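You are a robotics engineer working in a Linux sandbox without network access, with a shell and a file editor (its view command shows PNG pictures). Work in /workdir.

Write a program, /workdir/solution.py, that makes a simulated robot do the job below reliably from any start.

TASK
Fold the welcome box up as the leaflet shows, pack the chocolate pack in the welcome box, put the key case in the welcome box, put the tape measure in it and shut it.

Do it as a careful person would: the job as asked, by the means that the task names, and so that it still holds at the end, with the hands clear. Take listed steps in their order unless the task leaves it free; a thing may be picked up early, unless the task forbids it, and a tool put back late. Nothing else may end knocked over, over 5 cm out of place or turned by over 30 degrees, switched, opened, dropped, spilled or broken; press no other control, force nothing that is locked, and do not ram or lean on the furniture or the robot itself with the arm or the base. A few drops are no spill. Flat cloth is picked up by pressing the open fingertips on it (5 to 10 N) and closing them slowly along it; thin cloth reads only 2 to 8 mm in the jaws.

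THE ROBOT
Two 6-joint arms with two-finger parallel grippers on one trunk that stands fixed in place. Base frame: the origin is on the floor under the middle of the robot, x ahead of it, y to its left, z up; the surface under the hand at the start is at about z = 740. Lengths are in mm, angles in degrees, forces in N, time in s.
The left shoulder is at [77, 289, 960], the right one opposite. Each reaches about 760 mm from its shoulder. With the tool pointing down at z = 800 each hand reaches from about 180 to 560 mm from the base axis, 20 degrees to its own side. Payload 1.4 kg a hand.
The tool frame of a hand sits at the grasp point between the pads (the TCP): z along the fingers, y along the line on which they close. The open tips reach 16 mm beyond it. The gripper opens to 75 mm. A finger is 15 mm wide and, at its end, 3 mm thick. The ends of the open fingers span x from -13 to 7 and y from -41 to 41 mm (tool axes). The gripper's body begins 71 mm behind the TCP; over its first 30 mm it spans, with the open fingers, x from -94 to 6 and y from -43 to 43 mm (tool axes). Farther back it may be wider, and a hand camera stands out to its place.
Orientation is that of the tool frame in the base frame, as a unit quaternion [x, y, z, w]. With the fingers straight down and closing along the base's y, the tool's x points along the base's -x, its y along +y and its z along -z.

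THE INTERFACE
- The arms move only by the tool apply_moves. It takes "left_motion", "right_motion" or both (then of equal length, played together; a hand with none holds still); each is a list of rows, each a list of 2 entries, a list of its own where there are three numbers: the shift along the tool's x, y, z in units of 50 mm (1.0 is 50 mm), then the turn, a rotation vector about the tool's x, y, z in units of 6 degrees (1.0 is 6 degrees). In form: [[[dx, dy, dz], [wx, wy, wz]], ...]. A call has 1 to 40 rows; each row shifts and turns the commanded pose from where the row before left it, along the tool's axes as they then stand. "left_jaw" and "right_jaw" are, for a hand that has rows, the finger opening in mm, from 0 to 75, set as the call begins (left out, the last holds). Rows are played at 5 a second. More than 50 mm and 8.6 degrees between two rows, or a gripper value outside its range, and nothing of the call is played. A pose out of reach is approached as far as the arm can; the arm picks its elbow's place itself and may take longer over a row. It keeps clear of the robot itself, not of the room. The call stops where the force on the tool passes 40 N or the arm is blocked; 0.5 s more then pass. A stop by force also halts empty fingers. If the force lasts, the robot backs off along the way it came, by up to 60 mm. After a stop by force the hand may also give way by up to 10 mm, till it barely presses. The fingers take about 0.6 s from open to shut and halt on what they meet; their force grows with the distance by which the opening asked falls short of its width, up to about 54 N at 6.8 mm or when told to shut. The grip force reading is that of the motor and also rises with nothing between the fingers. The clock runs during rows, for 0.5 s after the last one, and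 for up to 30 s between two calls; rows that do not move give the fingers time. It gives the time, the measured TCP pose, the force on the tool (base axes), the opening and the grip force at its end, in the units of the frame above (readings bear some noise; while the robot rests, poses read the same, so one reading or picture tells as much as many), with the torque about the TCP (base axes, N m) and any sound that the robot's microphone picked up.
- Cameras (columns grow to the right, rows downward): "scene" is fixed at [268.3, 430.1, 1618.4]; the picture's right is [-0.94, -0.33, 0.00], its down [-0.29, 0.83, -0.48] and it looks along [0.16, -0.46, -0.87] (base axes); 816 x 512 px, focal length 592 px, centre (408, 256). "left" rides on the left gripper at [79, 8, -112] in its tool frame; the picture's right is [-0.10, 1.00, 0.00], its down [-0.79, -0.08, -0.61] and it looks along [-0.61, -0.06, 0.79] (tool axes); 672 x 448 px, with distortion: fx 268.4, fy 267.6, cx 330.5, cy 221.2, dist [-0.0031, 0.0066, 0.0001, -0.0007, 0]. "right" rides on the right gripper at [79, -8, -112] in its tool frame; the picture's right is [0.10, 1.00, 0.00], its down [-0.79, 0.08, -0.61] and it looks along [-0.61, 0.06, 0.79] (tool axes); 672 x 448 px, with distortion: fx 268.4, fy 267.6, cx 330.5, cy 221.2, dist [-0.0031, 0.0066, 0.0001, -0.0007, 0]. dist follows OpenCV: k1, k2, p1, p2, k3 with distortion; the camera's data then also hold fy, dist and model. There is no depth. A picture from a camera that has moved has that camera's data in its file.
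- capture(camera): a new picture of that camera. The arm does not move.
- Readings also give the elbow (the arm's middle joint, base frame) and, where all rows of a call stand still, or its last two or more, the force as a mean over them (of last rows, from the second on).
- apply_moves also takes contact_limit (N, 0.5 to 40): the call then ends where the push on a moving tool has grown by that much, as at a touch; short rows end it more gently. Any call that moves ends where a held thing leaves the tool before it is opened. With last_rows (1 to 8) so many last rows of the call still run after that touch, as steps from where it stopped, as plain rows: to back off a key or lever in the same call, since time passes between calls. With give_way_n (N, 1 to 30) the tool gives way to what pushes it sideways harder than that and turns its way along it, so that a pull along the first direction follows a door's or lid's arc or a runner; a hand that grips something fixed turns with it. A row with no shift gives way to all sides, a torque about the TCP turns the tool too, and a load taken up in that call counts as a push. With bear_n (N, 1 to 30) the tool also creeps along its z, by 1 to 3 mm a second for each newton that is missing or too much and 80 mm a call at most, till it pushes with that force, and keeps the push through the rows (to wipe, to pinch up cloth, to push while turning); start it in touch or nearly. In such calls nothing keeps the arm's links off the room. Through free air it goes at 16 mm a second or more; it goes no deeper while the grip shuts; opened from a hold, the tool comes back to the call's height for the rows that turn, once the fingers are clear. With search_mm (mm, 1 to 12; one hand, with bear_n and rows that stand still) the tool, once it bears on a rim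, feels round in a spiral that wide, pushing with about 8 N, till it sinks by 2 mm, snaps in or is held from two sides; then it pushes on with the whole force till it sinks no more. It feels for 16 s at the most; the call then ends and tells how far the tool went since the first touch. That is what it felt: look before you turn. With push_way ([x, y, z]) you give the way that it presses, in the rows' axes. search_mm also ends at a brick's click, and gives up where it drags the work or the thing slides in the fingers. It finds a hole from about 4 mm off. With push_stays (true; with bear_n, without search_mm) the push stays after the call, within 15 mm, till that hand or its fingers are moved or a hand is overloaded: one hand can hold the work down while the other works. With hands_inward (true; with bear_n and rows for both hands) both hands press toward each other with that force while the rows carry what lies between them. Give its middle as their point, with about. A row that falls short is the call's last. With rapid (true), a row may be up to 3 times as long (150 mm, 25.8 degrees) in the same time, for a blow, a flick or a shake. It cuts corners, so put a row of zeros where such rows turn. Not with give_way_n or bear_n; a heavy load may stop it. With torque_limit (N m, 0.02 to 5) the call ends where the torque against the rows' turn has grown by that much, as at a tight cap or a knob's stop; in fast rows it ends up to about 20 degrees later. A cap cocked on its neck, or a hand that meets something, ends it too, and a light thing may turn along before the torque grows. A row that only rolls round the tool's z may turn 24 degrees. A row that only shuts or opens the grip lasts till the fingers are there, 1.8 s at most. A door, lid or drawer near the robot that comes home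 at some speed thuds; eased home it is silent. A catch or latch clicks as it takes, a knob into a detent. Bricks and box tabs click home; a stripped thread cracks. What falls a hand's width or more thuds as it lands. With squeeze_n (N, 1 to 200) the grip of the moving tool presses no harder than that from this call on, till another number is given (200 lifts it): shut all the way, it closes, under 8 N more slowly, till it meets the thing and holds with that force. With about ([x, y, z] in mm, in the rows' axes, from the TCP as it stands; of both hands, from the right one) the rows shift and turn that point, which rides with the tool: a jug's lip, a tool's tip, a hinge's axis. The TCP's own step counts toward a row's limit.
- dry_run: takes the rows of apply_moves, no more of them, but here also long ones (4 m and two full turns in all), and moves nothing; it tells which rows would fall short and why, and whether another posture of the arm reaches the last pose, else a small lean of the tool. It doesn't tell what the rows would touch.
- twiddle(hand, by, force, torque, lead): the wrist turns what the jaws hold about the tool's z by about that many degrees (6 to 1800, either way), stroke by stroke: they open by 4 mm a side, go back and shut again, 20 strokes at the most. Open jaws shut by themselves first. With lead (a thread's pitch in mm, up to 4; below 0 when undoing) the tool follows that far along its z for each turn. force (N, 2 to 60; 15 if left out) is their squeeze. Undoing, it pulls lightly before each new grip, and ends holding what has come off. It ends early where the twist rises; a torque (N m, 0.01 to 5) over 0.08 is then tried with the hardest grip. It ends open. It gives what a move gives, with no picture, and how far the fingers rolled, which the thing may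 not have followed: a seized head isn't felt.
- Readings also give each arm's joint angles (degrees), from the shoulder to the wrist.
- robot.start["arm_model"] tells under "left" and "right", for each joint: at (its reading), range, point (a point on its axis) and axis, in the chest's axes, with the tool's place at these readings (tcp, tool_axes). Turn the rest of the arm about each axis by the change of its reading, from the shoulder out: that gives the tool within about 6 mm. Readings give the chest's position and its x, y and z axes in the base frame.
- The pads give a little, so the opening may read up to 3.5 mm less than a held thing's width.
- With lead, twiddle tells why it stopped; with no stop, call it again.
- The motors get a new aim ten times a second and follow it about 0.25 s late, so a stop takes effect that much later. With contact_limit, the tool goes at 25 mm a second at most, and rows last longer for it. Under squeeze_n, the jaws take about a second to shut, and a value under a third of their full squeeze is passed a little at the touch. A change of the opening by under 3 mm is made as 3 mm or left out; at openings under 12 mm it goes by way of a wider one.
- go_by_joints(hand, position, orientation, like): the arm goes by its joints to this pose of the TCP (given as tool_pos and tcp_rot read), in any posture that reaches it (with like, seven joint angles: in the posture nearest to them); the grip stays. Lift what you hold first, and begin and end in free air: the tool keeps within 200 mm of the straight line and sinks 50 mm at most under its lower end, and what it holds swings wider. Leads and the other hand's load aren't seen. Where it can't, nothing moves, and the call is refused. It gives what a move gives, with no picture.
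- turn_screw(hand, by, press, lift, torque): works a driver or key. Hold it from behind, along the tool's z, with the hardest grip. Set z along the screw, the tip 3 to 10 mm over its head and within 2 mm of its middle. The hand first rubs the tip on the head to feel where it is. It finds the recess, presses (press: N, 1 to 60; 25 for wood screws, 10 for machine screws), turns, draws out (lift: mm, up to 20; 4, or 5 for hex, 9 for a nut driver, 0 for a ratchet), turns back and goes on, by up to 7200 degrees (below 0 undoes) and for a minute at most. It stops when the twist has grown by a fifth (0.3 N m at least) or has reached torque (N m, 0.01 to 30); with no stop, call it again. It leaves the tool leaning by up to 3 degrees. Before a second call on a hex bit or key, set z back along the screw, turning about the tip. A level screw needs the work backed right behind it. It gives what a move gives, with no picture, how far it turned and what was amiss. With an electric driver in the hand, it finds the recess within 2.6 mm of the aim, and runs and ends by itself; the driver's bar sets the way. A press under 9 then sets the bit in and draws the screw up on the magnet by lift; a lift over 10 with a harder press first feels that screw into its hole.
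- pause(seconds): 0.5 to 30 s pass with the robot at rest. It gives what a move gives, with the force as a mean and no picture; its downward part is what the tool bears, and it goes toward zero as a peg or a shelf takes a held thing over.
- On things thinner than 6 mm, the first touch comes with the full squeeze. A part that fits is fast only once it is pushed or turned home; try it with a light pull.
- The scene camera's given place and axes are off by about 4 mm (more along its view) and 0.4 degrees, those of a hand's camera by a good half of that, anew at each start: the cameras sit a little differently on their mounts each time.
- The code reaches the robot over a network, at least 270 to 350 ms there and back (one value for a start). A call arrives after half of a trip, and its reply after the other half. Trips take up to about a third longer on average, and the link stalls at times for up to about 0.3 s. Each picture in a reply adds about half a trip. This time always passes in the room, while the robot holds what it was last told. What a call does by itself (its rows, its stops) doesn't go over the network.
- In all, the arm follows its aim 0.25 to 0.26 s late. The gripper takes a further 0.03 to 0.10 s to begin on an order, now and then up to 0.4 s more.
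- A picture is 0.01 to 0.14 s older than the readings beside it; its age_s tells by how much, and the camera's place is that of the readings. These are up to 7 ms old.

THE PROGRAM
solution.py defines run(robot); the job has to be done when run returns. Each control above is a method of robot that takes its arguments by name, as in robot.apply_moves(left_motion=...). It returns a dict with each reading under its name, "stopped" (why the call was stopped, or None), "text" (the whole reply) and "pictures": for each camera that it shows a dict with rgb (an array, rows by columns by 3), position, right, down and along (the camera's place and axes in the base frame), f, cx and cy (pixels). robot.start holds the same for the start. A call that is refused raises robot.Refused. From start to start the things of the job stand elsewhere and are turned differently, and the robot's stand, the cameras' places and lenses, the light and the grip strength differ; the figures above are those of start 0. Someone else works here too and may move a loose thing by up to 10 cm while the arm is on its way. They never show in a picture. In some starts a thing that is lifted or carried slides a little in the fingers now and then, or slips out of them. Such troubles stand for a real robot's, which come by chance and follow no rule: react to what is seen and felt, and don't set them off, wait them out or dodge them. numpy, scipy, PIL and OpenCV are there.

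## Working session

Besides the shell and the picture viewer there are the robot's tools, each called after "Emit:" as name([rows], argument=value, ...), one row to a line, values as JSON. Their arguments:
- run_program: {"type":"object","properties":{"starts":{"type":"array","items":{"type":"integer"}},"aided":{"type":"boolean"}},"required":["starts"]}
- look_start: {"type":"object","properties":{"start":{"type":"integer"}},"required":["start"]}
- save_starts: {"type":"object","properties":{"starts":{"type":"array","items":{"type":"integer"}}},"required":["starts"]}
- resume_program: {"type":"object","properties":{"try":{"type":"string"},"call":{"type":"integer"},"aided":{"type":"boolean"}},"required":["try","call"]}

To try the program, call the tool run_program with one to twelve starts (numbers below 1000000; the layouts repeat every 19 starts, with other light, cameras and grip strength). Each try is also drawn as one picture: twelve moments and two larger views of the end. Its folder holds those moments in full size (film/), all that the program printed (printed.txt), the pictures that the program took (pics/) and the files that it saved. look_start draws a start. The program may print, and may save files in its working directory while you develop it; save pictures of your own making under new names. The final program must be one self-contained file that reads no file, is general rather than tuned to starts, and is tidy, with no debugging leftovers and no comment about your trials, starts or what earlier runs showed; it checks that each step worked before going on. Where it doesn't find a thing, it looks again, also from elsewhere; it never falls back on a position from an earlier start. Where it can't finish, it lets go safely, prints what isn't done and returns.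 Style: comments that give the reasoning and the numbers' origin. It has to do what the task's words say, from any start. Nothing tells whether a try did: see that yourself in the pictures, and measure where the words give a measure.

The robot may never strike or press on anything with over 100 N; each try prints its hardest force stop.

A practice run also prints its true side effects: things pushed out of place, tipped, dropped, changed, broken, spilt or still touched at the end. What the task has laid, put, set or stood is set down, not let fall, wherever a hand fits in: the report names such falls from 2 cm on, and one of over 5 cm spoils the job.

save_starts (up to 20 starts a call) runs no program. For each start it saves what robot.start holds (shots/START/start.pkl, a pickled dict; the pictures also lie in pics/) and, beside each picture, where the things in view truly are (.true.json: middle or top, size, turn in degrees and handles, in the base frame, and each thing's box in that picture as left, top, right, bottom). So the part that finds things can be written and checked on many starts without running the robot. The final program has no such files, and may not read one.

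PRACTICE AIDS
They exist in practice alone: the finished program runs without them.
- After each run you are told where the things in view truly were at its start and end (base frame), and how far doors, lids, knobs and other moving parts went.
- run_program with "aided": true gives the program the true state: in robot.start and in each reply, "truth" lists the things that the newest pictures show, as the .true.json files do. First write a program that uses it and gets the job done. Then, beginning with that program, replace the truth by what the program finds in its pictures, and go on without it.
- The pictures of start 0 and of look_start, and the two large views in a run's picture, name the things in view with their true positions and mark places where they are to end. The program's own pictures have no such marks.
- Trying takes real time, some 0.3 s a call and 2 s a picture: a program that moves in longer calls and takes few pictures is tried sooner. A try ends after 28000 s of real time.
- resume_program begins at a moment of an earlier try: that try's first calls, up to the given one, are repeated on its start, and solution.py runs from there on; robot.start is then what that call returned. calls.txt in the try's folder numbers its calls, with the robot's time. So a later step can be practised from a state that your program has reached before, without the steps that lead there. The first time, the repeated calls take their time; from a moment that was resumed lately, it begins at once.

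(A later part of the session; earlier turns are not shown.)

```bash
cd /workdir && cat dev/p/90_lid.py && cat dev/p/99_run.py
```

```text
# ---------------------------------------------------------------- the lid

def tuck_frame(lid, tuck):
    return lid_frame(lid) @ pose([0, 0, LID], turn([0, -tuck, 0]))


def both(function):
    return {hand: function(hand) for hand in HANDS}


def open_lid(rig):
    """Bend the lid back, out of the way of the hands that pack."""
    hand, other = HANDS

    def holder(z):
        return floor_holder(rig, other, z)

    def against(lid):
        return inbox(rig, hand, carry(lid_frame(lid), [-7, 50, 100]), 0, 40, 78)

    rig.travel({other: holder(110), hand: inbox(rig, hand, (-20, 120, 180), 0, 40, 78)}, jaws=dict.fromkeys(HANDS, 0))
    rig.move({other: holder(15), hand: against(rig.angles["lid"] + 15)})
    rig.hold_down(other, holder(5), 15)
    angles = np.linspace(rig.angles["lid"], -50, 5)
    rig.angles["lid"] = -22
    rig.move({hand: [against(a) for a in angles]}, 100,
             push={hand: [box_vector(rig, hand, 2 * lid_frame(a)[:3, 0]) for a in angles]})
    rig.wait(8)
    rig.move({hand: [against(a) for a in (-30, -10, 10)]}, push={hand: np.zeros((3, 3))})
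    rig.let_up()
    rig.move({other: [holder(20), holder(120)], hand: [against(10), inbox(rig, hand, (-10, 150, 180), 0, 30, 78)]}, 160)
    rig.belief.box_moved(4, 2)


def swing_wings(rig):
    """Pinch both wings and fold them in. The hands' pulls cancel, so the box needs no holding."""
    lid = rig.angles["lid"]
    begin = both(lambda hand: rig.angles[hand + " wing"] + 8)

    def wing(hand, angle, lid, *place):
        return on_wing(rig, hand, angle, lid, 90, *place)

    rig.travel(both(lambda h: wing(h, begin[h], lid, 90, 70)), jaws=dict.fromkeys(HANDS, 50))
    rig.move(both(lambda h: wing(h, begin[h], lid)), 80)
    rig.move({}, jaws=dict.fromkeys(HANDS, 0), wait=4)
    state(rig, 'pinch %.1f %.1f' % (rig.width('left'), rig.width('right')))  # dev
    if min(rig.width(hand) for hand in HANDS) < 1:
        raise Snag("the fingers missed a wing")
    rig.angles.update({"lid": 3, "left wing": 52, "right wing": 52})
    rig.move(both(lambda h: [wing(h, a, lid) for a in np.linspace(begin[h], 70, 5)[1:]]), 140, push=dict.fromkeys(HANDS, -2 * UP))
    # The lid is brought upright on the way, where the next step reaches it best.
    rig.move(both(lambda h: [wing(h, 70, a) for a in np.linspace(lid, 16, 4)[1:]]), 80, push=dict.fromkeys(HANDS, -3 * UP))
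    for hand in HANDS:      # one at a time, or the wrists would meet
        rig.move({hand: [wing(hand, a, 16) for a in (80, 90, 100)]}, 120)
        state(rig, 'up')  # dev
        rig.wait(7)
        rig.move({hand: [wing(hand, a, 16) for a in (85, 70)]}, 140)
    rig.move(both(lambda h: wing(h, 55, 6)), 100, push=dict.fromkeys(HANDS, np.zeros(3)))
    rig.move({}, jaws=dict.fromkeys(HANDS, 24), wait=2)
    rig.move(both(lambda h: wing(h, 55, 6, 80, 70)))
    rig.belief.box_moved(5, 3)


def clamp_wings(rig):
    """Squeeze each wing almost flat against the lid between the jaws, so that it then stands square.

    The pads do not slide on card, so the front fingertip follows the arc of one point of the wing."""
    lid = rig.angles["lid"]

    def clamp(hand, wing, opening, lid=lid, radius=46.0, drawn=0.0):
        point = (opening / 2 - CARD / 2 - radius * sind(wing), 92.5 + radius * cosd(wing) + drawn, 64)
        return rig.belief.box() @ lid_frame(lid) @ sided(hand, point, -90, 57)

    def inward(hand, newtons):
        return box_vector(rig, hand, (0, -newtons, 0))

    begin = min(rig.angles[hand + " wing"] for hand in HANDS)
    rig.travel(both(lambda h: clamp(h, begin, 60, drawn=40)), jaws=dict.fromkeys(HANDS, 60))
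    rig.move(both(lambda h: clamp(h, begin, 60, drawn=4)))
    rig.angles.update({"lid": 5, "left wing": 90, "right wing": 90})
    rig.move(both(lambda h: [clamp(h, a, 60) for a in np.linspace(begin, 105, 5)[1:]]), 60, push=both(lambda h: inward(h, 2.5)))
    state(rig, 'in')  # dev
    for wing, opening in ((120, 48), (134, 39), (146, 30), (156, 21)):
        rig.move(both(lambda h: clamp(h, wing, opening)), 60, jaws=dict.fromkeys(HANDS, opening), wait=1,
                 push=both(lambda h: inward(h, np.clip(rig.firmer(h) @ inward(h, 1), 1, 6))))
        state(rig, str(wing))  # dev
    rig.move(both(lambda h: clamp(h, 156, 21, 10)), 100)
    state(rig, 'clamped')  # dev
    rig.wait(SET_TIME)
    rig.move(both(lambda h: clamp(h, 125, 48, 8)), jaws=dict.fromkeys(HANDS, 48), push=dict.fromkeys(HANDS, np.zeros(3)), wait=1)
    rig.move(both(lambda h: [clamp(h, 90, 56, 8), clamp(h, 90, 56, 8, drawn=60)]), 80, jaws=dict.fromkeys(HANDS, 56))
    rig.belief.box_moved(5, 3)


TUCK_REST = 55.0    # a crease springs back to 0.6 of the angle that it was held at, here 94 degrees


def crease_tuck(rig):
    """Fold the tuck flap. The lid is leant back as the flap comes down, or the wrist could not follow it."""
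    hand, other = HANDS
    lid, tuck = rig.angles["lid"], rig.angles["tuck"]

    def on_tuck(lid, tuck, v=60.0, radius=33.0):
        return rig.belief.box() @ tuck_frame(lid, tuck) @ sided(hand, (0, v, radius), -90, 36)

    rig.travel({other: on_front(rig, other, 90, 105), hand: on_tuck(lid, tuck, 125, 75)}, jaws={other: 30, hand: 50})
    rig.move({other: on_front(rig, other, 90), hand: on_tuck(lid, tuck)}, 100)
    rig.move({}, jaws=dict.fromkeys(HANDS, 0), wait=4)
    state(rig, 'pinch %.1f %.1f' % (rig.width('left'), rig.width('right')))  # dev
    if min(rig.width(h) for h in HANDS) < 1:
        raise Snag("the fingers missed the tuck flap or the front wall")
    rig.angles.update(lid=0, tuck=TUCK_REST)
    stations = [s for s in ((9, 20), (2, 40), (-6, 60), (-15, 80), (-24, 100)) if s[1] > tuck + 8]
    rig.move({hand: [on_tuck(*s) for s in stations]}, 100)
    state(rig, 'creased')  # dev
    rig.wait(8)
    rig.move({hand: [on_tuck(-15, 80), on_tuck(-4, 62)]}, 140)
    rig.move({}, jaws={hand: 30, other: 24}, wait=2)
    rig.move({hand: on_tuck(-4, 62, 125, 75), other: on_front(rig, other, 90, 110)})
    rig.belief.box_moved(4, 2)


FORK = 40.0     # how far from the tuck flap's crease the fingertips bear on the flap and on the lid


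def fork(rig, point, opening, tilt, finger):
    """The left hand's front (-1) or rear (1) fingertip on `point`, the jaws' line rising by `tilt` to the back."""
    middle = point - finger * opening / 2 * np.array([cosd(tilt), 0, sind(tilt)])
    return inbox(rig, "left", (middle[0], 5, middle[2]), -90, 42, 90 + tilt) @ pose([-6, 0, 0])


def on_lid(rig, lid, opening, tilt, off=CARD / 2):
    return fork(rig, carry(lid_frame(lid), [off, 0, LID - FORK]), opening, tilt, 1)


def onto_lid(rig, lid, newtons):
    """A push square to the lid. Straight down, it would let the fingertip slide back along the slope."""
    return box_vector(rig, "left", -newtons * lid_frame(lid)[:3, 0])


def flap_is_inside(rig, lid):
    """Whether the half shut box's outline fits better with the tuck flap behind the front wall than sticking out."""
    fit = expected_box(rig, [rig.view(hand) for hand in HANDS])[0]
    fit.state = fit.with_creases({"lid": lid, "tuck": 104})
    fit.climb()
    areas = [sum(map(View.cover, fit.views, fit.frames(fit.with_creases({"tuck": tuck})))) for tuck in (104, 75, 60, 45)]
    log('flap', np.round(areas - areas[0]), fit.state[:3] - fit.expected[:3])  # dev
    return np.argmax(areas) == 0


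def backstop(rig, away):
    """The right hand's shut fingertips behind the back wall, or drawn `away` to the right by that share of 110 mm.

    The hand leans away from the box as far as the arm reaches, because the fingers thicken by 18 degrees."""
    def leaning(lean, away):
        point = (HALF_DEPTH + 4.5 + 8 * away, 55 + 110 * away, 52 + 50 * away ** 2)
        return inbox(rig, "right", point, -90, 62 - 8 * away) @ pose(TIP, turn([lean * (away - 1), 0, 0])) @ pose(-TIP)

    return leaning(next((a for a in range(20, 0, -2) if rig.posture("right", leaning(a, 0))[1] > 7), 0), away)


def tuck_in(rig):
    """Push the jaws over the edge between lid and tuck flap, which bends the flap in, and swing the lid down.

    The flap has to be bent by 108 degrees to pass the front wall, but not for long: its spring is what keeps the lid shut.
    The fingertips slide freely on the card. So the lid is taken ahead until its spring holds it against the rear
    fingertip, which fixes both angles. The 3 N that this takes would slide the box, so the other hand pushes back."""
    hand, other = HANDS
    radius, wide, narrow = 42.0, 54.0, 50.0

    def down_the_lid(tuck, opening=wide):
        return np.sqrt((opening - 2) ** 2 - (radius * sind(tuck)) ** 2) - radius * cosd(tuck)

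    def astride(lid, tuck, off=CARD / 2, opening=wide):
        rear = carry(lid_frame(lid), [0, 0, LID - down_the_lid(tuck, opening)])
        back, _, up = rear - carry(tuck_frame(lid, tuck), [0, 0, radius])
        # While the lid is nearly upright, the arm reaches only with the hand leaning toward the robot.
        tilt = max(np.degrees(np.arctan2(up, back)), 16 - lid)
        return fork(rig, carry(tuck_frame(lid, tuck), [off, 0, radius]), opening, tilt, -1)

    def braced(push):
        return {hand: box_vector(rig, hand, push), other: box_vector(rig, other, (-0.8 * max(push[0], 0), 0, 0))}

    def springs(lid, tuck):
        # The flap's crease takes 4 N mm a degree, the lid's 4.8.
        on_flap = 4 * (tuck - TUCK_REST) / radius
        on_top = max(4.8 * lid - on_flap * (radius + LID * cosd(tuck)), 0) / (LID - down_the_lid(tuck))
        return braced(-on_flap * tuck_frame(lid, tuck)[:3, 0] - on_top * lid_frame(lid)[:3, 0])

    def firmer():
        back, _, up = rig.firmer(hand) @ rig.belief.box()[:3, :3]
        return braced((np.clip(back, 0, 4), 0, np.clip(up, -8, -3)))

    above = astride(0, TUCK_REST, 25)
    rig.travel({hand: [rig.eased(hand, above @ pose([0, 0, -70])), above], other: [backstop(rig, 1), backstop(rig, 0.2)]},
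               jaws={hand: wide, other: 0})
    rig.angles.update(lid=35, tuck=62)      # what they spring back to if this fails
    # In one quick move, before the lid's crease yields.
    stations = (0, TUCK_REST), (10, 60), (24, 66), (44, 76), (51, 88), (49, 102), (47, 118)
    rig.move({hand: [astride(*s) for s in stations], other: [backstop(rig, 0.2)] + [backstop(rig, 0)] * 6}, 150,
             push=both(lambda h: [springs(*s)[h] for s in stations]))
    probe(rig, 'in', wide)  # dev
    for lid in (50, 56, 62):
        rig.move({hand: astride(lid, 118, opening=narrow)}, 120, jaws={hand: narrow}, push=firmer())
        probe(rig, str(lid), narrow)  # dev
    # The flap's end is now about 15 mm below the front wall's top; the lid runs some 4 degrees ahead of the hand.
    for lid, wider, tilt in ((68, 58, 22), (70, 70, 8)):
        rig.move({hand: on_lid(rig, lid, wider, tilt)}, 100, jaws={hand: wider},
                 push={hand: onto_lid(rig, lid, 5), other: np.zeros(3)})
        probe(rig, 'open', wider)  # dev
    rig.travel({other: [backstop(rig, 0.5), backstop(rig, 1)]})
    rig.travel({other: lookout(rig, other)}, jaws={other: 75})
    if not flap_is_inside(rig, 70):
        raise Snag("the tuck flap stayed outside")


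def lift_lid(rig):
    """Swing a half shut lid back up by the end of its tuck flap, and keep it there until its crease has set anew."""
    hand, lid, tuck = "left", rig.angles["lid"], rig.angles["tuck"]

    def under(angle, off=0.0, drawn=0.0):
        # The flap's end bears on the front finger's pad and gives way by 0.4 of the lid's turn.
        # Tilted by more than 45 degrees, the wrist would meet the shelf.
        bent = tuck - 0.4 * (lid - angle)
        end = pose(carry(tuck_frame(angle, bent), [0, 0, TUCK]), turn([0, -min(angle + bent, 45), 0]))
        return rig.belief.box() @ end @ sided(hand, (35 - off, 45, drawn - 22), -90, 36)

    rig.travel({hand: under(lid, 12, 50)}, jaws={hand: 70})
    rig.move({hand: under(lid, 12)}, 80)
    state(rig, 'under', [hand])  # dev
    rig.angles.update(lid=3, tuck=tuck - 0.3 * lid)
    # Slowly, so that the crease yields on the way and the push stays too light to slide the box.
    for angles in np.linspace(lid, -12, 9).reshape(3, 3):
        rig.move({hand: [under(a) for a in angles]}, 25)
        state(rig, 'lifted', [hand])  # dev
    rig.wait(8)
    state(rig, 'held', [hand])  # dev
    rig.move({hand: [under(0, 15), under(0, 25, 60)]}, 100)
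    rig.belief.box_moved(10, 4)


def shut_lid(rig):
    """Bring the tuck flap in, unless it is, and keep the lid pressed down with the rear fingertip until its crease has set."""
    hand = "left"
    if rig.angles["lid"] < 65:
        tuck_in(rig)
    else:
        rig.travel({hand: [rig.eased(hand, on_lid(rig, 70, 70, 8, off)) for off in (90, 10)]}, jaws={hand: 70})
    rig.angles.update(lid=90, tuck=90)
    # The front finger is kept high and outside, where it cannot land on the front wall.
    stations = (76, 0), (83, -6), (90, -10)
    rig.move({hand: [on_lid(rig, lid, 70, tilt) for lid, tilt in stations]}, 60,
             push={hand: [onto_lid(rig, lid, 6) for lid, _ in stations]})
    state(rig, 'down', [hand])  # dev
    rig.move({}, push={hand: -12 * UP})
    rig.wait(SET_TIME)
    rig.move({}, push={hand: np.zeros(3)})
    rig.move({hand: on_lid(rig, 90, 70, -10, 70)}, 80)
    state(rig, 'left', [hand])  # dev
    rig.belief.box_moved(6, 4)


# ---------------------------------------------------------------- the job

WALL_UP, EAR_IN, WING_IN = 76, 76, 84     # least angles at which the next fold still clears these panels


def attempt(rig, what, done, step, first=None, look=inspect, tries=4):
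    """Repeat a step until a look shows it done, and tell whether it is. `first` has to be seen to before each try."""
    for _ in range(tries):
        if done():
            break
        try:
            if first:
                first()
            log('>>', what)  # dev
            mark(rig, what)  # dev
            step()
            look(rig)
        except Snag as snag:
            print(f"{what}: {snag}; looking again")
            log('SNAG', snag)  # dev
            recover(rig, look)
    return done()


def achieve(rig, what, *how, **options):
    """Attempt a step without which the job cannot go on."""
    if not attempt(rig, what, *how, **options):
        raise GiveUp(what)


def recover(rig, look):
    rig.belief.box_moved(15, 8)
    for _ in range(3):
        try:
            back_off(rig)
            return look(rig)
        except Snag as snag:
            print(f"backing off: {snag}")
            log('SNAG AGAIN', snag)  # dev
    raise GiveUp("getting the hands clear")


def stands_at(rig, goal, shift, angle):
    miss = abs(place_of(rig.belief.box()) - goal)
    return miss[:2].max() < shift and miss[2] < angle


def clear_way(rig, room, margin=4):
    """Move aside whatever lies nearer than `margin` to where the card and the fingers are going."""
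    for _ in range(len(ITEMS) + 2):
        name = next(iter(room.in_the_way(margin)), None)
        if name is None:
            return
        achieve(rig, f"moving the {name} aside", lambda: name not in room.in_the_way(margin), lambda: set_aside(rig, name, room),
                look=lambda rig: find_items(rig, name))
        if rig.angles["back"] > 20:
            inspect(rig)


def straighten(rig, room, shift=15, angle=5):
    """Bring the box to where both arms reach all its parts."""
    if rig.cramped:
        shift, angle, rig.cramped = 7, 2.5, False
    attempt(rig, "setting the box straight", lambda: stands_at(rig, room.home, shift, angle), lambda: shift_box(rig, room.home),
            lambda: clear_way(rig, room), tries=6)
    if not stands_at(rig, room.home, 35, 12):
        raise GiveUp("setting the box straight")


def raise_walls(rig, room):
    """Steps 1 and 2 of the leaflet. The hands work on these walls from the sides, so the blank is turned for them."""
    if rig.angles['left back ear'] > 50: return  # dev
    if rig.angles['back'] < 20:  # dev
        achieve(rig, "turning the blank", lambda: stands_at(rig, room.turned, 25, 8), lambda: swing_blank(rig, room.turned),
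                lambda: clear_way(rig, room, 16))
    for wall, fold in (("back", fold_back), ("front", fold_front)):
        achieve(rig, f"folding the {wall} wall up", lambda: rig.angles[wall] >= WALL_UP, lambda: fold(rig),
                lambda: clear_way(rig, room))


def turn_in_ears(rig, room, hand, least=EAR_IN):
    """Step 3 of the leaflet."""
    achieve(rig, f"folding the {hand} ears in",
            lambda: min(rig.angles[f"{hand} {wall} ear"] for wall in ("front", "back")) >= least,
            lambda: fold_ears(rig, hand), lambda: straighten(rig, room, 18, 6))


def close_side(rig, room, hand):
    """Steps 4 and 5 of the leaflet."""
    def prepare():
        flat = rig.angles[hand + " outer"] < 20
        if flat:
            turn_in_ears(rig, room, hand, EAR_IN - 8)
        if not any(map(rig.locked, HANDS)):
            # The wing that is pinched stays a little bent, so it had better be the far one, unless this flap is in the way.
            # A roll that failed has dragged the back wall out to about 83 degrees, where it is hard to tell from upright.
            least, tries = (81, 3) if flat else (87, 1)
            attempt(rig, "setting the walls upright", lambda: min(rig.angles["front"], rig.angles["back"]) >= least,
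                    lambda: square_walls(rig, OTHER[hand] if flat else hand), lambda: straighten(rig, room, 22, 8), tries=tries)
        straighten(rig, room, 18, 7)
        clear_way(rig, room)

    achieve(rig, f"rolling the {hand} side wall", lambda: rig.locked(hand), lambda: fold_side(rig, hand), prepare)


def fold_box(rig, room):
    raise_walls(rig, room)
    for hand in HANDS:
        if not rig.locked('left'):  # dev
            turn_in_ears(rig, room, hand)
    for hand in HANDS:
        close_side(rig, room, hand)
        # With one side locked the back wall stands firm, and the lid can be bent out of the hands' way.
        if not rig.packed:  # dev
            achieve(rig, "bending the lid back", lambda: rig.angles["lid"] < -10, lambda: open_lid(rig),
                    lambda: straighten(rig, room, 22, 8))


def make_room(rig, room, name):
    """Slide the box away from a thing that has fallen against it. Straightening the box then moves that thing aside."""
    if name in rig.items:
        u, v, _ = carry(inv(rig.belief.box()), item_corners(name, rig.items[name])).T
        if abs(v).min() < 125 and u.min() < 70 and u.max() > -70:
            shift_box(rig, place_of(rig.belief.box()) - [0, np.sign(v.mean()) * 85, 0])
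            inspect(rig)
            find_items(rig, name)
    straighten(rig, room, 25, 10)


def pack_box(rig, room):
    for name in ITEMS:
        achieve(rig, f"packing the {name}", lambda: name in rig.packed, lambda: pack(rig, name, room),
                lambda: make_room(rig, room, name), lambda rig: check_packed(rig, name, room), tries=6)


def close_box(rig, room):
    """Steps 6 and 7 of the leaflet."""
    angles = rig.angles

    def wings():
        return min(angles[hand + " wing"] for hand in HANDS)

    def ready():
        straighten(rig, room)

    def fold_flaps():
        if angles["lid"] > 65:      # only the tuck flap, when it is inside, keeps the lid so far down
            return
        achieve(rig, "lifting the lid again", lambda: angles["lid"] < 14, lambda: lift_lid(rig))
        achieve(rig, "folding the wings in", lambda: wings() >= 35, lambda: swing_wings(rig), ready)
        achieve(rig, "squaring the wings", lambda: wings() >= WING_IN, lambda: clamp_wings(rig), ready)
        achieve(rig, "folding the tuck flap", lambda: angles["tuck"] >= TUCK_REST - 8, lambda: crease_tuck(rig), ready)
        ready()

    # The pictures read a shut lid up to 4 degrees too low.
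    achieve(rig, "shutting the lid", lambda: angles["lid"] >= 85.5, lambda: shut_lid(rig), fold_flaps,
            lambda rig: inspect(rig, LOW))


def job(rig):
    if not hasattr(rig, 'room'):  # dev
        survey(rig)
        rig.room = Workspace(rig)
        gauge(rig)  # dev
        find_items(rig, *ITEMS)
    room = rig.room
    fold_box(rig, room)
    pack_box(rig, room)
    close_box(rig, room)


def left_undone(rig):
    undone = [] if all(map(rig.locked, HANDS)) else ["the box is not folded up"]
    undone += [f"the {name} is not packed" for name in ITEMS if name not in rig.packed]
    return undone + ["the lid is not shut"]


def run(robot):
    rig = Rig(robot)
    try:
        job(rig)
        print("The box is folded, packed and shut.")
    except (GiveUp, Snag, robot.Refused, np.linalg.LinAlgError) as trouble:
        print(f"Gave up ({trouble}): {'; '.join(left_undone(rig))}.")
        try:
            back_off(rig)
        except (Snag, robot.Refused) as trouble:
            print(f"The hands could not be drawn back ({trouble}).")
```

```bash
cd /workdir && cat dev/p/50_rig.py && cat dev/p/55_frames.py
```

```text
# ---------------------------------------------------------------- moving the hands by their true poses

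ROW_TIME = 0.2


def tip_at(point, rotation, on_tool=TIP):
    """The tool pose that puts a point of the tool on `point`."""
    return pose(np.asarray(point, float) - rotation @ on_tool, rotation)


class Rig:
    """Both arms and the cameras. Poses are true ones; the hidden errors and the joints' friction are made up for."""

    def __init__(self, robot):
        self.robot, self.reply = robot, robot.start
        axes = Rotation.from_matrix(np.array(self.reply["chest axes"]).T).as_matrix()
        self.arms = {h: Arm(self.reply["arm_model"][h], pose(self.reply["chest position"], axes)) for h in HANDS}
        self.belief = Belief()
        self.camera = dict(CAMERA_MOUNT)
        self.balance = {name: white_balance(Picture(name, data)) for name, data in self.reply["pictures"].items()}
        self.wanted, self.lead, self.command, self.goal, self.push = {}, {}, {}, {}, {}
        self.astray, self.holder, self.rolling = True, None, HANDS[0]
        self.cramped = False                            # whether a pose was out of reach since the box was last set straight
        self.clicks = dict.fromkeys(HANDS, 0)           # heard while each side wall was the one being rolled
        self.bearing = dict.fromkeys(HANDS, TIP)        # the point of each tool that pushes
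        self.items, self.packed = {}, []                # where the things on the table were last seen; those in the box
        self.askew = {}                                 # where a thing lies that has fallen into the box
        self.seen = dict.fromkeys(CREASES, 0.0)         # the creases' angles as last seen
        self.angles = dict(self.seen)                   # and as the steps since then should have left them
        self.regain()

    def errors(self, hand, mean=None):
        return (self.belief.mean if mean is None else mean)[Belief.PART[hand]]

    def read_pose(self, hand):
        return pose(self.reply[hand + "_tool_pos"], Rotation.from_quat(self.reply[hand + "_tcp_rot"]).as_matrix())

    def joints(self, hand, read=None):
        """Motor angles, from the tool's pose because that reads finer than the angles do."""
        listed = np.array(self.reply[hand + "_joint angles"])[JOINTS]
        return self.arms[hand].inverse(self.read_pose(hand) if read is None else read, listed)[0]

    def where(self, hand):
        return self.arms[hand].true_pose(self.joints(hand), self.errors(hand))

    def force(self, hand):
        return np.array(self.reply[hand + "_force"], float)

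    def width(self, hand):
        return self.reply[hand + "_grip_width"]

    def take_over(self, hand):
        """Rows are steps from the commanded pose, which no reading tells: set it to where the hand is."""
        try:
            self.reply = self.robot.go_by_joints(hand=hand, position=list(self.reply[hand + "_tool_pos"]),
                                                 orientation=list(self.reply[hand + "_tcp_rot"]),
                                                 like=list(self.reply[hand + "_joint angles"]))
        except self.robot.Refused:
            pass
        self.rest(hand)

    def rest(self, hand):
        self.command[hand], self.wanted[hand] = self.read_pose(hand), self.joints(hand)
        self.lead[hand], self.goal[hand], self.push[hand] = np.zeros(6), self.where(hand), np.zeros(3)

    def halt(self, commands):
        """Give up both hands' goals. `commands` are those that the robot still holds."""
        for hand in HANDS:
            self.rest(hand)
        self.command.update(commands)

    def tip(self, hand):
        return carry(self.where(hand), TIP)

    def firmer(self, hand):
        """The push that would have kept the fingertips on their goal against what they meet now."""
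        q = self.joints(hand)
        T, points, axes = self.arms[hand].forward(q)
        soft = np.cross(axes, carry(T, TIP) - points).T @ np.radians(self.arms[hand].giving(q))
        return self.push[hand] + np.linalg.solve(soft, carry(self.goal[hand], TIP) - self.tip(hand))

    def reach(self, hand, poses):
        """The least distance of any joint from its stop over these poses (degrees; below 0: out of reach)."""
        q, least = self.wanted[hand], np.inf
        for T in poses:
            q, room = self.arms[hand].aim(T, q, self.errors(hand))
            least = min(least, room)
            if room < 0:
                break
        return least

    def eased(self, hand, T, room=6.0):
        """The pose with its tips swung away from the shoulder just far enough to keep every joint `room` from its stop."""
        tip = carry(T, TIP)
        axis = unit(np.cross(tip - self.arms[hand].points[0], UP))
        for angle in range(0, 61, 4):
            swung = tip_at(tip, turn(angle * axis) @ T[:3, :3])
            if self.posture(hand, swung)[1] > room:
                return swung
        return T

    def posture(self, hand, T):
        """Motor angles for a pose, found from the rest posture turned toward it, and their distance from the stops."""
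        arm = self.arms[hand]
        was, now = arm.tool[:3, 3] - arm.points[0], T[:3, 3] - arm.points[0]
        q = arm.zero + [np.degrees(np.arctan2(np.cross(was, now) @ arm.axes[0], was[:2] @ now[:2])), 20, -10, -30, 0, 0]
        seed, _, axes = arm.forward(q)
        roll = turn_of(T[:3, :3] @ seed[:3, :3].T) @ axes[5]
        return arm.aim(T, q + [0, 0, 0, 0, 0, roll], self.errors(hand))

    def way(self, hand, T, start=None):
        """Poses up to T with the tips on a straight line and the wrist's joints turning evenly, clear of their stops."""
        start = self.goal[hand] if start is None else start
        first, last = self.posture(hand, start)[0], self.posture(hand, T)[0]
        poses = []
        for t in np.linspace(0, 1, 7)[1:-1]:
            even = self.arms[hand].true_pose(first + t * (last - first), self.errors(hand))
            straight = tip_at((1 - t) * carry(start, TIP) + t * carry(T, TIP), even[:3, :3])
            poses.append(self.eased(hand, straight, 3))
        return poses + [T]

    def _aim(self, hand, q):
        """The pose to command for motor angles q: they need a lead for the joints' friction and for the push."""
        arm = self.arms[hand]
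        self.wanted[hand] = q
        return arm.forward(q + self.lead[hand] + arm.giving(q, self.bearing[hand]) @ self.push[hand])[0]

    def _play(self, aims, jaws, holding=False, **options):
        """Play lists of commanded poses. A stop by force, or by the loss of what a hand is `holding`, is a snag."""
        count = max(len(a) for a in aims.values())
        moving, stops = {*aims, *jaws}, 0
        aims = {h: aims.get(h, [self.command[h]] * count) for h in HANDS}
        done = 0
        while done < count:
            rows, ends, before = {h: [] for h in HANDS}, [], dict(self.command)
            while done + len(ends) < count and len(rows["left"]) < 32:
                starts, goals = dict(self.command), {h: aims[h][done + len(ends)] for h in HANDS}
                gaps = np.array([gap(starts[h], goals[h]) for h in HANDS])
                # A row may shift by 50 mm and turn by 8.6 degrees.
                parts = int((np.linalg.norm(gaps.reshape(2, 2, 3), axis=2) / [45, 8]).max()) + 1
                for hand in HANDS:
                    for part in range(parts):
                        T = between(starts[hand], goals[hand], (part + 1) / parts)
                        step, self.command[hand] = gap(self.command[hand], T), T
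                        rows[hand].append([(step[:3] / 50).tolist(), (step[3:] / 6).tolist()])
                ends.append(len(rows["left"]))
            try:
                self.hear(self.robot.apply_moves(**{h + "_motion": rows[h] for h in moving},
                                                 **{h + "_jaw": float(w) for h, w in jaws.items()}, **options))
            except self.robot.Refused as refusal:
                self.halt(before)
                raise Snag(f"a move was refused: {refusal}") from None
            stopped = self.reply["stopped"]
            if not stopped:
                # An arm that falls short of a pose keeps its command. Its soft joints make up for a few millimetres.
                if max(map(float, re.findall(r"short by ([\d.]+) mm", self.reply["text"])), default=0) > 12:
                    self.halt(dict(self.command))
                    raise Snag("an arm fell short of its pose")
                done += len(ends)
                continue
            # Any stop sets both commands to the measured poses. Two kinds are no reason to end the move: card that slides
            # between the fingers is taken for a thing lost, and a hand that bears on the box feels every jolt of the card.
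            self.astray, stops = True, stops + 1
            row = re.search(r"row (\d+)", stopped)
            slid = "left the tool" in stopped and not holding and stops <= 6
            jolted = "force" in stopped and stops <= 2 and any(f"({h} hand)" in stopped and self.push[h][2] < -8 for h in HANDS)
            if not slid and not jolted:
                self.halt({})
                raise Snag(stopped)
            self.command, moving = {h: self.read_pose(h) for h in HANDS}, set(HANDS)
            done += min(np.searchsorted(ends, int(row.group(1))), len(ends) - 1) if row else len(ends) - 1

    def hear(self, reply):
        self.reply = reply
        self.clicks[self.rolling] += str(reply.get("heard")).count("click")

    def locked(self, hand):
        """Whether both tabs of that side wall have clicked home."""
        return self.clicks[hand] >= 2

    def wait(self, seconds):
        self.hear(self.robot.pause(seconds=seconds))

    def regain(self):
        """With both hands in free air, make the commanded poses known again after a stop."""
        if self.astray:
            for hand in HANDS:
                self.take_over(hand)
            self.astray = False

    def move(self, paths, speed=120.0, jaws=None, wait=0, push=None, **options):
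        """Take each hand through its poses (lists of equal length, passed together) at `speed` mm/s.

        `push` gives the force that a hand's tips are to exert, for the last pose or for each; it lasts until it is changed."""
        jaws, push = jaws or {}, push or {}
        paths = {h: [self.goal[h]] + (list(p) if isinstance(p, list) else [p]) for h, p in paths.items()}
        legs = max([len(p) for p in paths.values()], default=2 if push else 0)
        braced = self.holder and OTHER[self.holder] in push and self.holder not in push
        paths.update({h: [self.goal[h]] * legs for h in (HANDS if braced else push) if h not in paths})
        forces = {}
        for hand in paths:
            asked = np.array(push.get(hand, self.push[hand]), float)
            forces[hand] = np.linspace(self.push[hand], asked, legs) if asked.ndim == 1 else np.vstack([self.push[hand], asked])
        if braced:
            # The hand that holds the box down takes half of the other's level push; the table's friction takes the rest.
            forces[self.holder][1:, :2] = -0.5 * forces[OTHER[self.holder]][1:, :2]
        dense = {h: [] for h in paths}
        for leg in range(1, legs):
            gaps = np.array([gap(p[leg - 1], p[leg]) for p in paths.values()])
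            shift, angle = np.linalg.norm(gaps[:, :3], axis=1).max(), np.linalg.norm(gaps[:, 3:], axis=1).max()
            rise = max(np.linalg.norm(f[leg] - f[leg - 1]) for f in forces.values())
            # A turn counts as 3 mm a degree. A row may turn 8.6 degrees at most, and each newton turns it by up to 1.5.
            count = int(np.ceil(max(max(shift, 3 * angle) / (speed * ROW_TIME), (angle + 1.5 * rise) / 6.5, 1e-6)))
            for hand, path in paths.items():
                f = forces[hand]
                dense[hand] += [(between(path[leg - 1], path[leg], t), f[leg - 1] + t * (f[leg] - f[leg - 1]))
                                for t in np.arange(1, count + 1) / count]
        angles = {}
        for hand, stations in dense.items():
            q, angles[hand] = self.wanted[hand], []
            for T, _ in stations:
                q, room = self.arms[hand].aim(T, q, self.errors(hand))
                if room < 0.5:
                    self.cramped = True
                    log('joints', q)  # dev
                    raise Snag(f"the {hand} hand cannot reach {np.round(T[:3, 3])}")
                angles[hand].append(q)
        aims = {}
        for hand, qs in angles.items():
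            aims[hand] = []
            for q, (_, force) in zip(qs, dense[hand]):
                self.lead[hand] = np.clip(self.lead[hand] + 3 * (q - self.wanted[hand]), -JOINT_LAG, JOINT_LAG)
                self.push[hand] = force
                aims[hand].append(self._aim(hand, q))
            self.goal[hand] = paths[hand][-1]
        aims = {h: aims.get(h) or [self.command[h]] for h in {*aims, *jaws}}
        count = max(len(a) for a in aims.values()) + wait
        self._play({h: (a + a[-1:] * count)[:count] for h, a in aims.items()}, jaws, **options)

    def travel(self, stops, speed=180.0, **options):
        """Take the hands through free air by way of their stops."""
        paths = {}
        for hand, poses in stops.items():
            poses = poses if isinstance(poses, list) else [poses]
            paths[hand] = [T for start, end in zip([self.goal[hand]] + poses, poses) for T in self.way(hand, end, start)]
        count = max(len(p) for p in paths.values())
        self.move({h: (p + p[-1:] * count)[:count] for h, p in paths.items()}, speed, **options)

    def hold_down(self, hand, T, newtons):
        """Set shut fingertips on the box's floor at T, from just above, and keep them pressed there."""
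        self.move({hand: T}, 40)
        self.move({}, push={hand: -newtons * UP})
        self.holder = hand

    def let_up(self):
        hand, self.holder = self.holder, None
        self.move({}, push={hand: np.zeros(3)})

    def settle(self, *hands, within=0.8):
        """Nudge free hands until the readings put them on their goals."""
        for _ in range(3):
            off = [h for h in hands if np.linalg.norm(gap(self.goal[h], self.where(h))[:3]) > within]
            if not off:
                return
            aims = {}
            for hand in off:
                q = self.arms[hand].aim(self.goal[hand], self.wanted[hand], self.errors(hand))[0]
                miss, lead = q - self.joints(hand), self.lead[hand]
                # A joint that must turn back first has to cross its friction band.
                back = (miss * lead < 0) & (abs(miss) > 0.08)
                self.lead[hand] = np.clip(np.where(back, 0.7 * np.sign(miss) * JOINT_LAG, lead + 0.8 * miss), -1.5, 1.5)
                aims[hand] = [self._aim(hand, q)]
            self._play(aims, {})

    def look(self, name):
        return Picture(name, self.robot.capture(camera=name)["pictures"][name], self.balance[name])

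    def viewpoint(self, picture):
        """A function from the filter's state to the true pose of the camera that took a picture."""
        if picture.name == "scene":
            return lambda mean: picture.given @ small(mean[Belief.PART["scene"]])
        hand, arm = picture.name, self.arms[picture.name]
        q = self.joints(hand, picture.given @ inv(CAMERA_MOUNT[hand]))
        weight = arm.weight(q)
        return lambda mean: arm.true_pose(q, self.errors(hand, mean), weight) @ self.camera[hand]

    def view(self, name):
        picture = self.look(name)
        return View(picture, self.viewpoint(picture)(self.belief.mean), self.camera.get(name))

    def sight_blank(self, picture):
        """Learn from the edges of the flat blank. Tells whether they were found where they were expected."""
        camera = self.viewpoint(picture)
        T, H = self.belief.linear(lambda mean: inv(self.belief.box(mean)) @ camera(mean), [picture.name, "box"])
        # Play in the joints shifts a hand's camera by about 0.7 mm and 0.15 degrees from picture to picture.
        play = [0.01] * 6 if picture.name == "scene" else [0.7] * 3 + [0.15] * 3
        prior = H @ self.belief.cov @ H.T + np.diag(play) ** 2
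        change, cov, count = fit_flat_edges(picture, T, prior, *edge_points(PANELS)[:2])
        log('sight', picture.name, count, change)  # dev
        if count >= 55:       # a clear view shows 100 to 230 edge points
            self.belief.learn(H, prior, change, cov)
        return count >= 55


# ---------------------------------------------------------------- poses tied to the box

def place_of(B):
    return np.array([B[0, 3], B[1, 3], np.degrees(np.arctan2(B[1, 0], B[0, 0]))])


def box_at(place):
    return pose([place[0], place[1], TABLE], turn([0, 0, place[2]]))


def sided(hand, point, yaw=0.0, pitch=0.0, elevation=90.0):
    """The tips at `point`. The figures are those for the left hand; for the right one they are mirrored."""
    side = SIDE[hand]
    return tip_at([point[0], side * point[1], point[2]], attitude(side * yaw, pitch, side * (elevation - 90)))


def inbox(rig, hand, *figures):
    return rig.belief.box() @ sided(hand, *figures)


def box_vector(rig, hand, vector):
    return rig.belief.box()[:3, :3] @ (np.asarray(vector, float) * [1, SIDE[hand], 1])


def lid_frame(lid, back=90.0):
    """In the box's frame: the origin on the lid's crease, z along the lid and x out of its outer face."""
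    return pose([HALF_DEPTH, 0, CARD / 2], turn([0, 90 - back, 0])) @ pose([0, 0, WALL], turn([0, -lid, 0]))


def on_front(rig, hand, front, height=50.0):
    """The jaws astride the front wall. The hand leans to its own side, which keeps its wrist off the tuck flap."""
    return rig.belief.box() @ pose([-HALF_DEPTH, 0, CARD / 2], turn([0, front - 90, 0])) @ sided(hand, (0, 52, height), -90, 50)


def on_wing(rig, hand, wing, lid, back=90.0, radius=20.0, along=45.0):
    """The jaws astride a wing, `radius` from its crease. The wrist cannot turn back far enough to lie along a flat one."""
    point = (-radius * sind(wing), 92.5 + radius * cosd(wing), along)
    return rig.belief.box() @ lid_frame(lid, back) @ sided(hand, point, max(wing, 24) - 90, 58)


# Where the hands look at the box from: the tips in mm from the box's middle, then yaw and pitch. From BESIDE, which is
# clear of the box in any state, a camera sees the box between its fingers; the hands wait there between the steps.
BESIDE, ABOVE, ASIDE = ((-70, 235, 240), -60, 36), ((-40, 140, 280), -70, 14), ((-30, 280, 270), -80, 36)
LOW = ((-20, 215, 120), -85, 45)


def lookout(rig, hand, figures=BESIDE):
    return rig.eased(hand, pose(rig.belief.box()[:3, 3]) @ sided(hand, *figures), 4)


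def expected_box(rig, views):
    """A fit that starts from what the steps so far should have made of the box."""
    fixed, covered = [], []
    for hand in filter(rig.locked, HANDS):
        covered += [f"{hand} {panel}" for panel in ("front ear", "back ear", "inner")]
        fixed += covered + [f"{hand} outer", f"{hand} top", "front", "back"]
    angles = {**rig.angles, **dict.fromkeys(fixed, 89.6)}
    if sum(map(rig.locked, HANDS)) == 1:
        angles.update(front=88, back=88)
    part = Belief.PART["box"]
    fit = BoxFit(views, rig.belief.mean[part], angles, np.sqrt(np.diag(rig.belief.cov)[part]) + 2, fixed, covered)
    return fit, {**rig.seen, **{name: angles[name] for name in fixed}}


def inspect(rig, first=BESIDE):
    """Learn the box's place and the angles of its creases, from more and more sides while there is doubt. Gives the views."""
    views = []
    for figures in (first, ABOVE, ASIDE):
        rig.travel({hand: lookout(rig, hand, figures) for hand in HANDS}, jaws=dict.fromkeys(HANDS, 75), squeeze_n=200, wait=1)
        rig.regain()
        views += [rig.view(name) for name in HANDS + ("scene",) * (figures is ASIDE)]
        fit, earlier = expected_box(rig, views)
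        if fit.follow():
            break
        if figures is not first:
            fit.search(earlier)
            if fit.share > 0.7:
                break
    inspected(rig, fit, views)  # dev
    if fit.share < 0.6:
        raise GiveUp("finding the box again")
    rig.belief.box_seen(fit.state[:3], fit.cov[:3, :3])
    rig.angles.update(fit.angles(fit.state))
    rig.seen = dict(rig.angles)
    for view in views[:2]:
        note_items(rig, view, 0.75)
    if figures is not BESIDE:
        rig.travel({hand: lookout(rig, hand) for hand in HANDS})
    return views


def back_off(rig):
    """After a snag: let go, and draw each hand back along its fingers and up.

    The upper hand goes first. One that holds the box down goes last, or the other might take the light box along."""
    holder, rig.holder, rig.bearing = rig.holder, None, dict.fromkeys(HANDS, TIP)
    rig.move({}, push={hand: -14 * UP * (hand == holder) for hand in HANDS})
    rig.move({}, jaws={h: min(75, rig.width(h) + 14) for h in HANDS if h != holder}, wait=3, squeeze_n=200)
    for hand in sorted(HANDS, key=lambda h: (h == holder, -carry(rig.goal[h], [0, 0, -150])[2])):
        if hand == holder:
            rig.move({}, push={hand: np.zeros(3)})
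        T = rig.goal[hand]
        if np.linalg.norm(gap(T, lookout(rig, hand))[:3]) > 40:
            rise = max(TABLE + 250 - T[2, 3], 0)
            drawn = [T @ pose([0, 0, -d]) for d in (25, 50, 75)]
            above = [pose(t * max(rise + 75 * T[2, 2], 0) * UP) @ drawn[-1] for t in (0.3, 0.6, 1)]
            rig.move({hand: [rig.eased(hand, P, 4) for P in drawn + above]}, 100)
            rig.travel({hand: lookout(rig, hand)})
```

```bash
cd /workdir && ls runs | tail -40 && cat dev/lg.sh && cat dev/build.sh && cat dev/final.py && cat dev/stub.py && cat dev/ed.py
```

```text
098_start19
098_start20
098_start22
098_start23
098_start25
098_start26
098_start30
098_start34
099_start138
099_start139
099_start141
099_start142
099_start143
099_start145
099_start146
099_start147
099_start149
099_start150
103_start1010
103_start1011
103_start1026
103_start1038
103_start1049
103_start139
104_start1026
104_start139
105_start1026
106_start1026
107_start2014
107_start2015
107_start2016
107_start2017
107_start2018
107_start2019
107_start2020
107_start2021
107_start2022
107_start2023
108_start2022
109_start2022
#!/bin/bash
# lg.sh run-prefix [pattern] : short log
cd /workdir; for d in runs/$1*; do echo "== $d"; grep -v "^sight\|camera shift" $d/log.txt | grep "${2:-.}" | sed -E 's/ (L|R)(fe|be)=(8[3-9]|9[0-9])//g; s/ t0$//; s/ Lo=90 Lt=(89|9[01]) Li=(8[89]|9[01])/ L#/; s/ Ro=90 Rt=(89|9[01]) Ri=(8[89]|9[01])/ R#/; s/,74[12] / /; s/; the commanded pose is now the measured one//; s/ \(the readings are from after the stop\)//; s/STOPPED stopped in/STOP/' | cut -c1-${3:-160}; done
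#!/bin/bash
# build.sh experiment.py [checkpoint.pkl ...]
cd /workdir
cat dev/p/*.py dev/dbg.py $1 > solution.py; shift
if [ -n "$1" ]; then echo "CKPT = []" >> solution.py; for c in "$@"; do echo "CKPT.append('$(base64 -w0 $c)')" >> solution.py; done; fi
python3 -m py_compile solution.py
# writes /workdir/solution.py from dev/p without the development lines
import glob, re, ast, builtins
lines = ''.join(open(f).read() for f in sorted(glob.glob('/workdir/dev/p/*.py'))).split('\n')
out, guard = [], None
for l in lines:
    ind = len(l) - len(l.lstrip())
    if guard is not None and l.strip() and ind <= guard: guard = None
    if l.endswith('# dev'):
        if l.endswith(':  # dev'): guard = ind
        continue
    out.append(l[4:] if guard is not None and l.strip() else l)
s = '\n'.join(out)
s = s.replace("    rig.room = Workspace(rig)\n", "    room = Workspace(rig)\n").replace("    room = rig.room\n", "")
s = open('/workdir/dev/head.txt').read() + '\n' + s
open('/workdir/solution.py', 'w').write(s)
tree = ast.parse(s)
stored = {n.id for n in ast.walk(tree) if isinstance(n, ast.Name) and not isinstance(n.ctx, ast.Load)}
stored |= {n.name for n in ast.walk(tree) if isinstance(n, (ast.FunctionDef, ast.ClassDef, ast.ExceptHandler))}
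args = {n.arg for n in ast.walk(tree) if isinstance(n, ast.arg)}
imported = {(a.asname or a.name) for n in ast.walk(tree) if isinstance(n, (ast.Import, ast.ImportFrom)) for a in n.names}
loaded = {n.id for n in ast.walk(tree) if isinstance(n, ast.Name) and isinstance(n.ctx, ast.Load)}
attrs = {n.attr for n in ast.walk(tree) if isinstance(n, ast.Attribute) and isinstance(n.ctx, ast.Load)}
print('undefined', loaded - stored - args - imported - set(dir(builtins)))
print('unused', (stored | imported) - loaded - attrs - {None})
print('unused attrs', {n.attr for n in ast.walk(tree) if isinstance(n, ast.Attribute) and isinstance(n.ctx, ast.Store)} - attrs)
for f in ast.walk(tree):
    if isinstance(f, ast.FunctionDef):
        used = {n.id for n in ast.walk(f) if isinstance(n, ast.Name) and isinstance(n.ctx, ast.Load)}
        own = {n.id for n in ast.walk(f) if isinstance(n, ast.Name) and isinstance(n.ctx, ast.Store)} | {a.arg for a in f.args.args}
        if own - used - {'_', 'self'}: print('  in', f.name, own - used - {'_', 'self'})
print(len(s.split('\n')), 'lines;', sum(len(l) > 130 for l in s.split('\n')), 'over 130; longest', max(map(len, s.split('\n'))))

_NAMES = {'front wall': 'front', 'back wall': 'back', 'lid': 'lid', 'tuck flap': 'tuck'}
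for _s in HANDS:
    for _a, _b in (('front ear', 'front ear'), ('back ear', 'back ear'), ('outer wall', 'outer'), ('wall top', 'top'), ('inner wall', 'inner'), ('lid wing', 'wing')): _NAMES[_s + ' ' + _a] = _s + ' ' + _b
def known(rig, name): return rig.robot.known.get(name)
def true_place(rig):
    b = known(rig, 'welcome box'); return np.array([*b['centre'][:2], (b['yaw'] + 90 + 180) % 360 - 180])
def gauge(rig):
    if rig.robot.known: rig.gauge = rig.belief.box() @ inv(box_at(true_place(rig))); log('gauge', place_of(rig.belief.box()) - true_place(rig))
def dump(rig, kind, views, **more):
    d = dict(kind=kind, n=rig.robot.n, gauge=getattr(rig, 'gauge', None), known=dict(rig.robot.known), fresh=dict(rig.robot.fresh), angles=dict(rig.angles), place=place_of(rig.belief.box()),
             seen=dict(rig.seen), clicks=dict(rig.clicks), cov=rig.belief.cov[-3:, -3:].copy(), camera=dict(rig.camera), widths={h: rig.width(h) for h in HANDS}, tools={h: rig.where(h) for h in HANDS}, packed=list(rig.packed),
             pictures=[(v.picture.name, {**{k: x for k, x in v.picture.raw.items() if k != 'rgb'}, 'png': cv2.imencode('.png', v.picture.raw['rgb'])[1]}, v.camera) for v in views], **more)
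    pickle.dump(d, open('d%03d_%s.pkl' % (rig.robot.n, kind), 'wb'))
_init = Picture.__init__
def _keep(self, name, data, *a):
    _init(self, name, data, *a); self.raw = data
Picture.__init__ = _keep
def inspected(rig, fit, views):
    dump(rig, 'box', views); a = fit.angles(fit.state); s = '#%d seen %dv q%.2f%s' % (rig.robot.n, len(views), fit.share, '' if fit.sound else '?')
    if rig.robot.known:
        p = fit.state[:3] - place_of(rig.gauge @ box_at(true_place(rig))); p[2] = (p[2] + 90) % 180 - 90
        e = {_ABB[k]: a[v] - known(rig, 'welcome box ' + k)['now'] for k, v in _NAMES.items() if rig.robot.fresh.get('welcome box ' + k, -99) >= rig.robot.n - 2 * len(views) - 1}
        log(s, 'err', vec(p, 1), ' '.join('%s%+d' % (k, round(x)) for k, x in e.items() if abs(x) > 3), '|', truth(rig))
    else: log(s, vec(fit.state[:3]), ' '.join('%s=%d' % (_ABB[k], round(a[v])) for k, v in _NAMES.items() if abs(a[v]) > 2))
def noted(rig, view, name, place, fit, least):
    t = known(rig, name); e = ''
    if place is None or fit < 0.45: return
    if t and hasattr(rig, 'gauge'):
        e = place - place_of(rig.gauge @ box_at([*t['centre'][:2], t['yaw']])); m = 90 if name[0] == 't' else 180; e[2] = (e[2] + m / 2) % m - m / 2
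    if least != 0.75 or len(e) and fit >= least and abs(e).max() > 8: log('   #%d %s %s fit %.2f at %s err %s' % (rig.robot.n, view.picture.name, name, fit, vec(place), vec(e)))
def inside_truth(rig, name):
    t = known(rig, name)
    return '' if not t else 'true %s yaw %d tilt %s' % (vec(carry(inv(box_at(true_place(rig))), t['centre'])), t['yaw'] - true_place(rig)[2], t.get('tilt'))
def mark(rig, what):
    checkpoint(rig, '%03d' % rig.robot.n)
def run(robot):
    rig = restore(robot) if 'CKPT' in globals() else Rig(Counting(robot))
    try: job(rig)
    except (GiveUp, Snag) as e: log('GAVE UP', repr(e)); print('gave up', e)
    except Exception: log(traceback.format_exc()); raise
    log('end', truth(rig), 't', rig.reply['time_s'])
def peek(rig, kind): dump(rig, kind, [rig.view('right'), rig.view('left'), rig.view('scene')])
def probe(rig, label, opening):
    if not rig.robot.known: return state(rig, label)
    a = {k: known(rig, 'welcome box ' + k)['now'] for k in ('lid', 'tuck flap', 'back wall')}
    l, t = a['lid'] + a['back wall'] - 90, a['tuck flap']
    B = rig.gauge @ box_at(true_place(rig)); T = inv(B) @ rig.where('left')
    tips = carry(T, [[5.5, s * opening / 2, 15.5] for s in (1, -1)]); tips = tips[np.argsort(tips[:, 0])]
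    f = carry(inv(tuck_frame(l, t)), tips[0]); r = carry(inv(lid_frame(l)), tips[1]); F = B[:3, :3].T @ rig.load('left'); G = tuck_frame(l, t)[:3, :3].T @ F
    d = tips[1] - tips[0]
    log('%s l=%.0f t=%.0f r=%.0f off=%.0f | rear d=%.0f off=%.0f | tilt %.0f  F%s R%s box %s' % (label, l, t, f[2], f[0], LID - r[2], r[0], np.degrees(np.arctan2(d[2], d[0])), vec(F, 1), vec(B[:3, :3].T @ rig.load('right'), 1), vec(place_of(B) - place_of(rig.belief.box()))))
def sub(f, a, b, n=1):
    f = f if '/' in f else '/workdir/dev/p/' + f
    s=open(f).read(); assert s.count(a)>=1, (f,a); open(f,'w').write(s.replace(a,b) if n==0 else s.replace(a,b,n))
def between(f, a, b, new):
    f = f if '/' in f else '/workdir/dev/p/' + f
    s=open(f).read(); i=s.index(a); j=s.index(b,i) if b else len(s); open(f,'w').write(s[:i]+new+s[j:])
```

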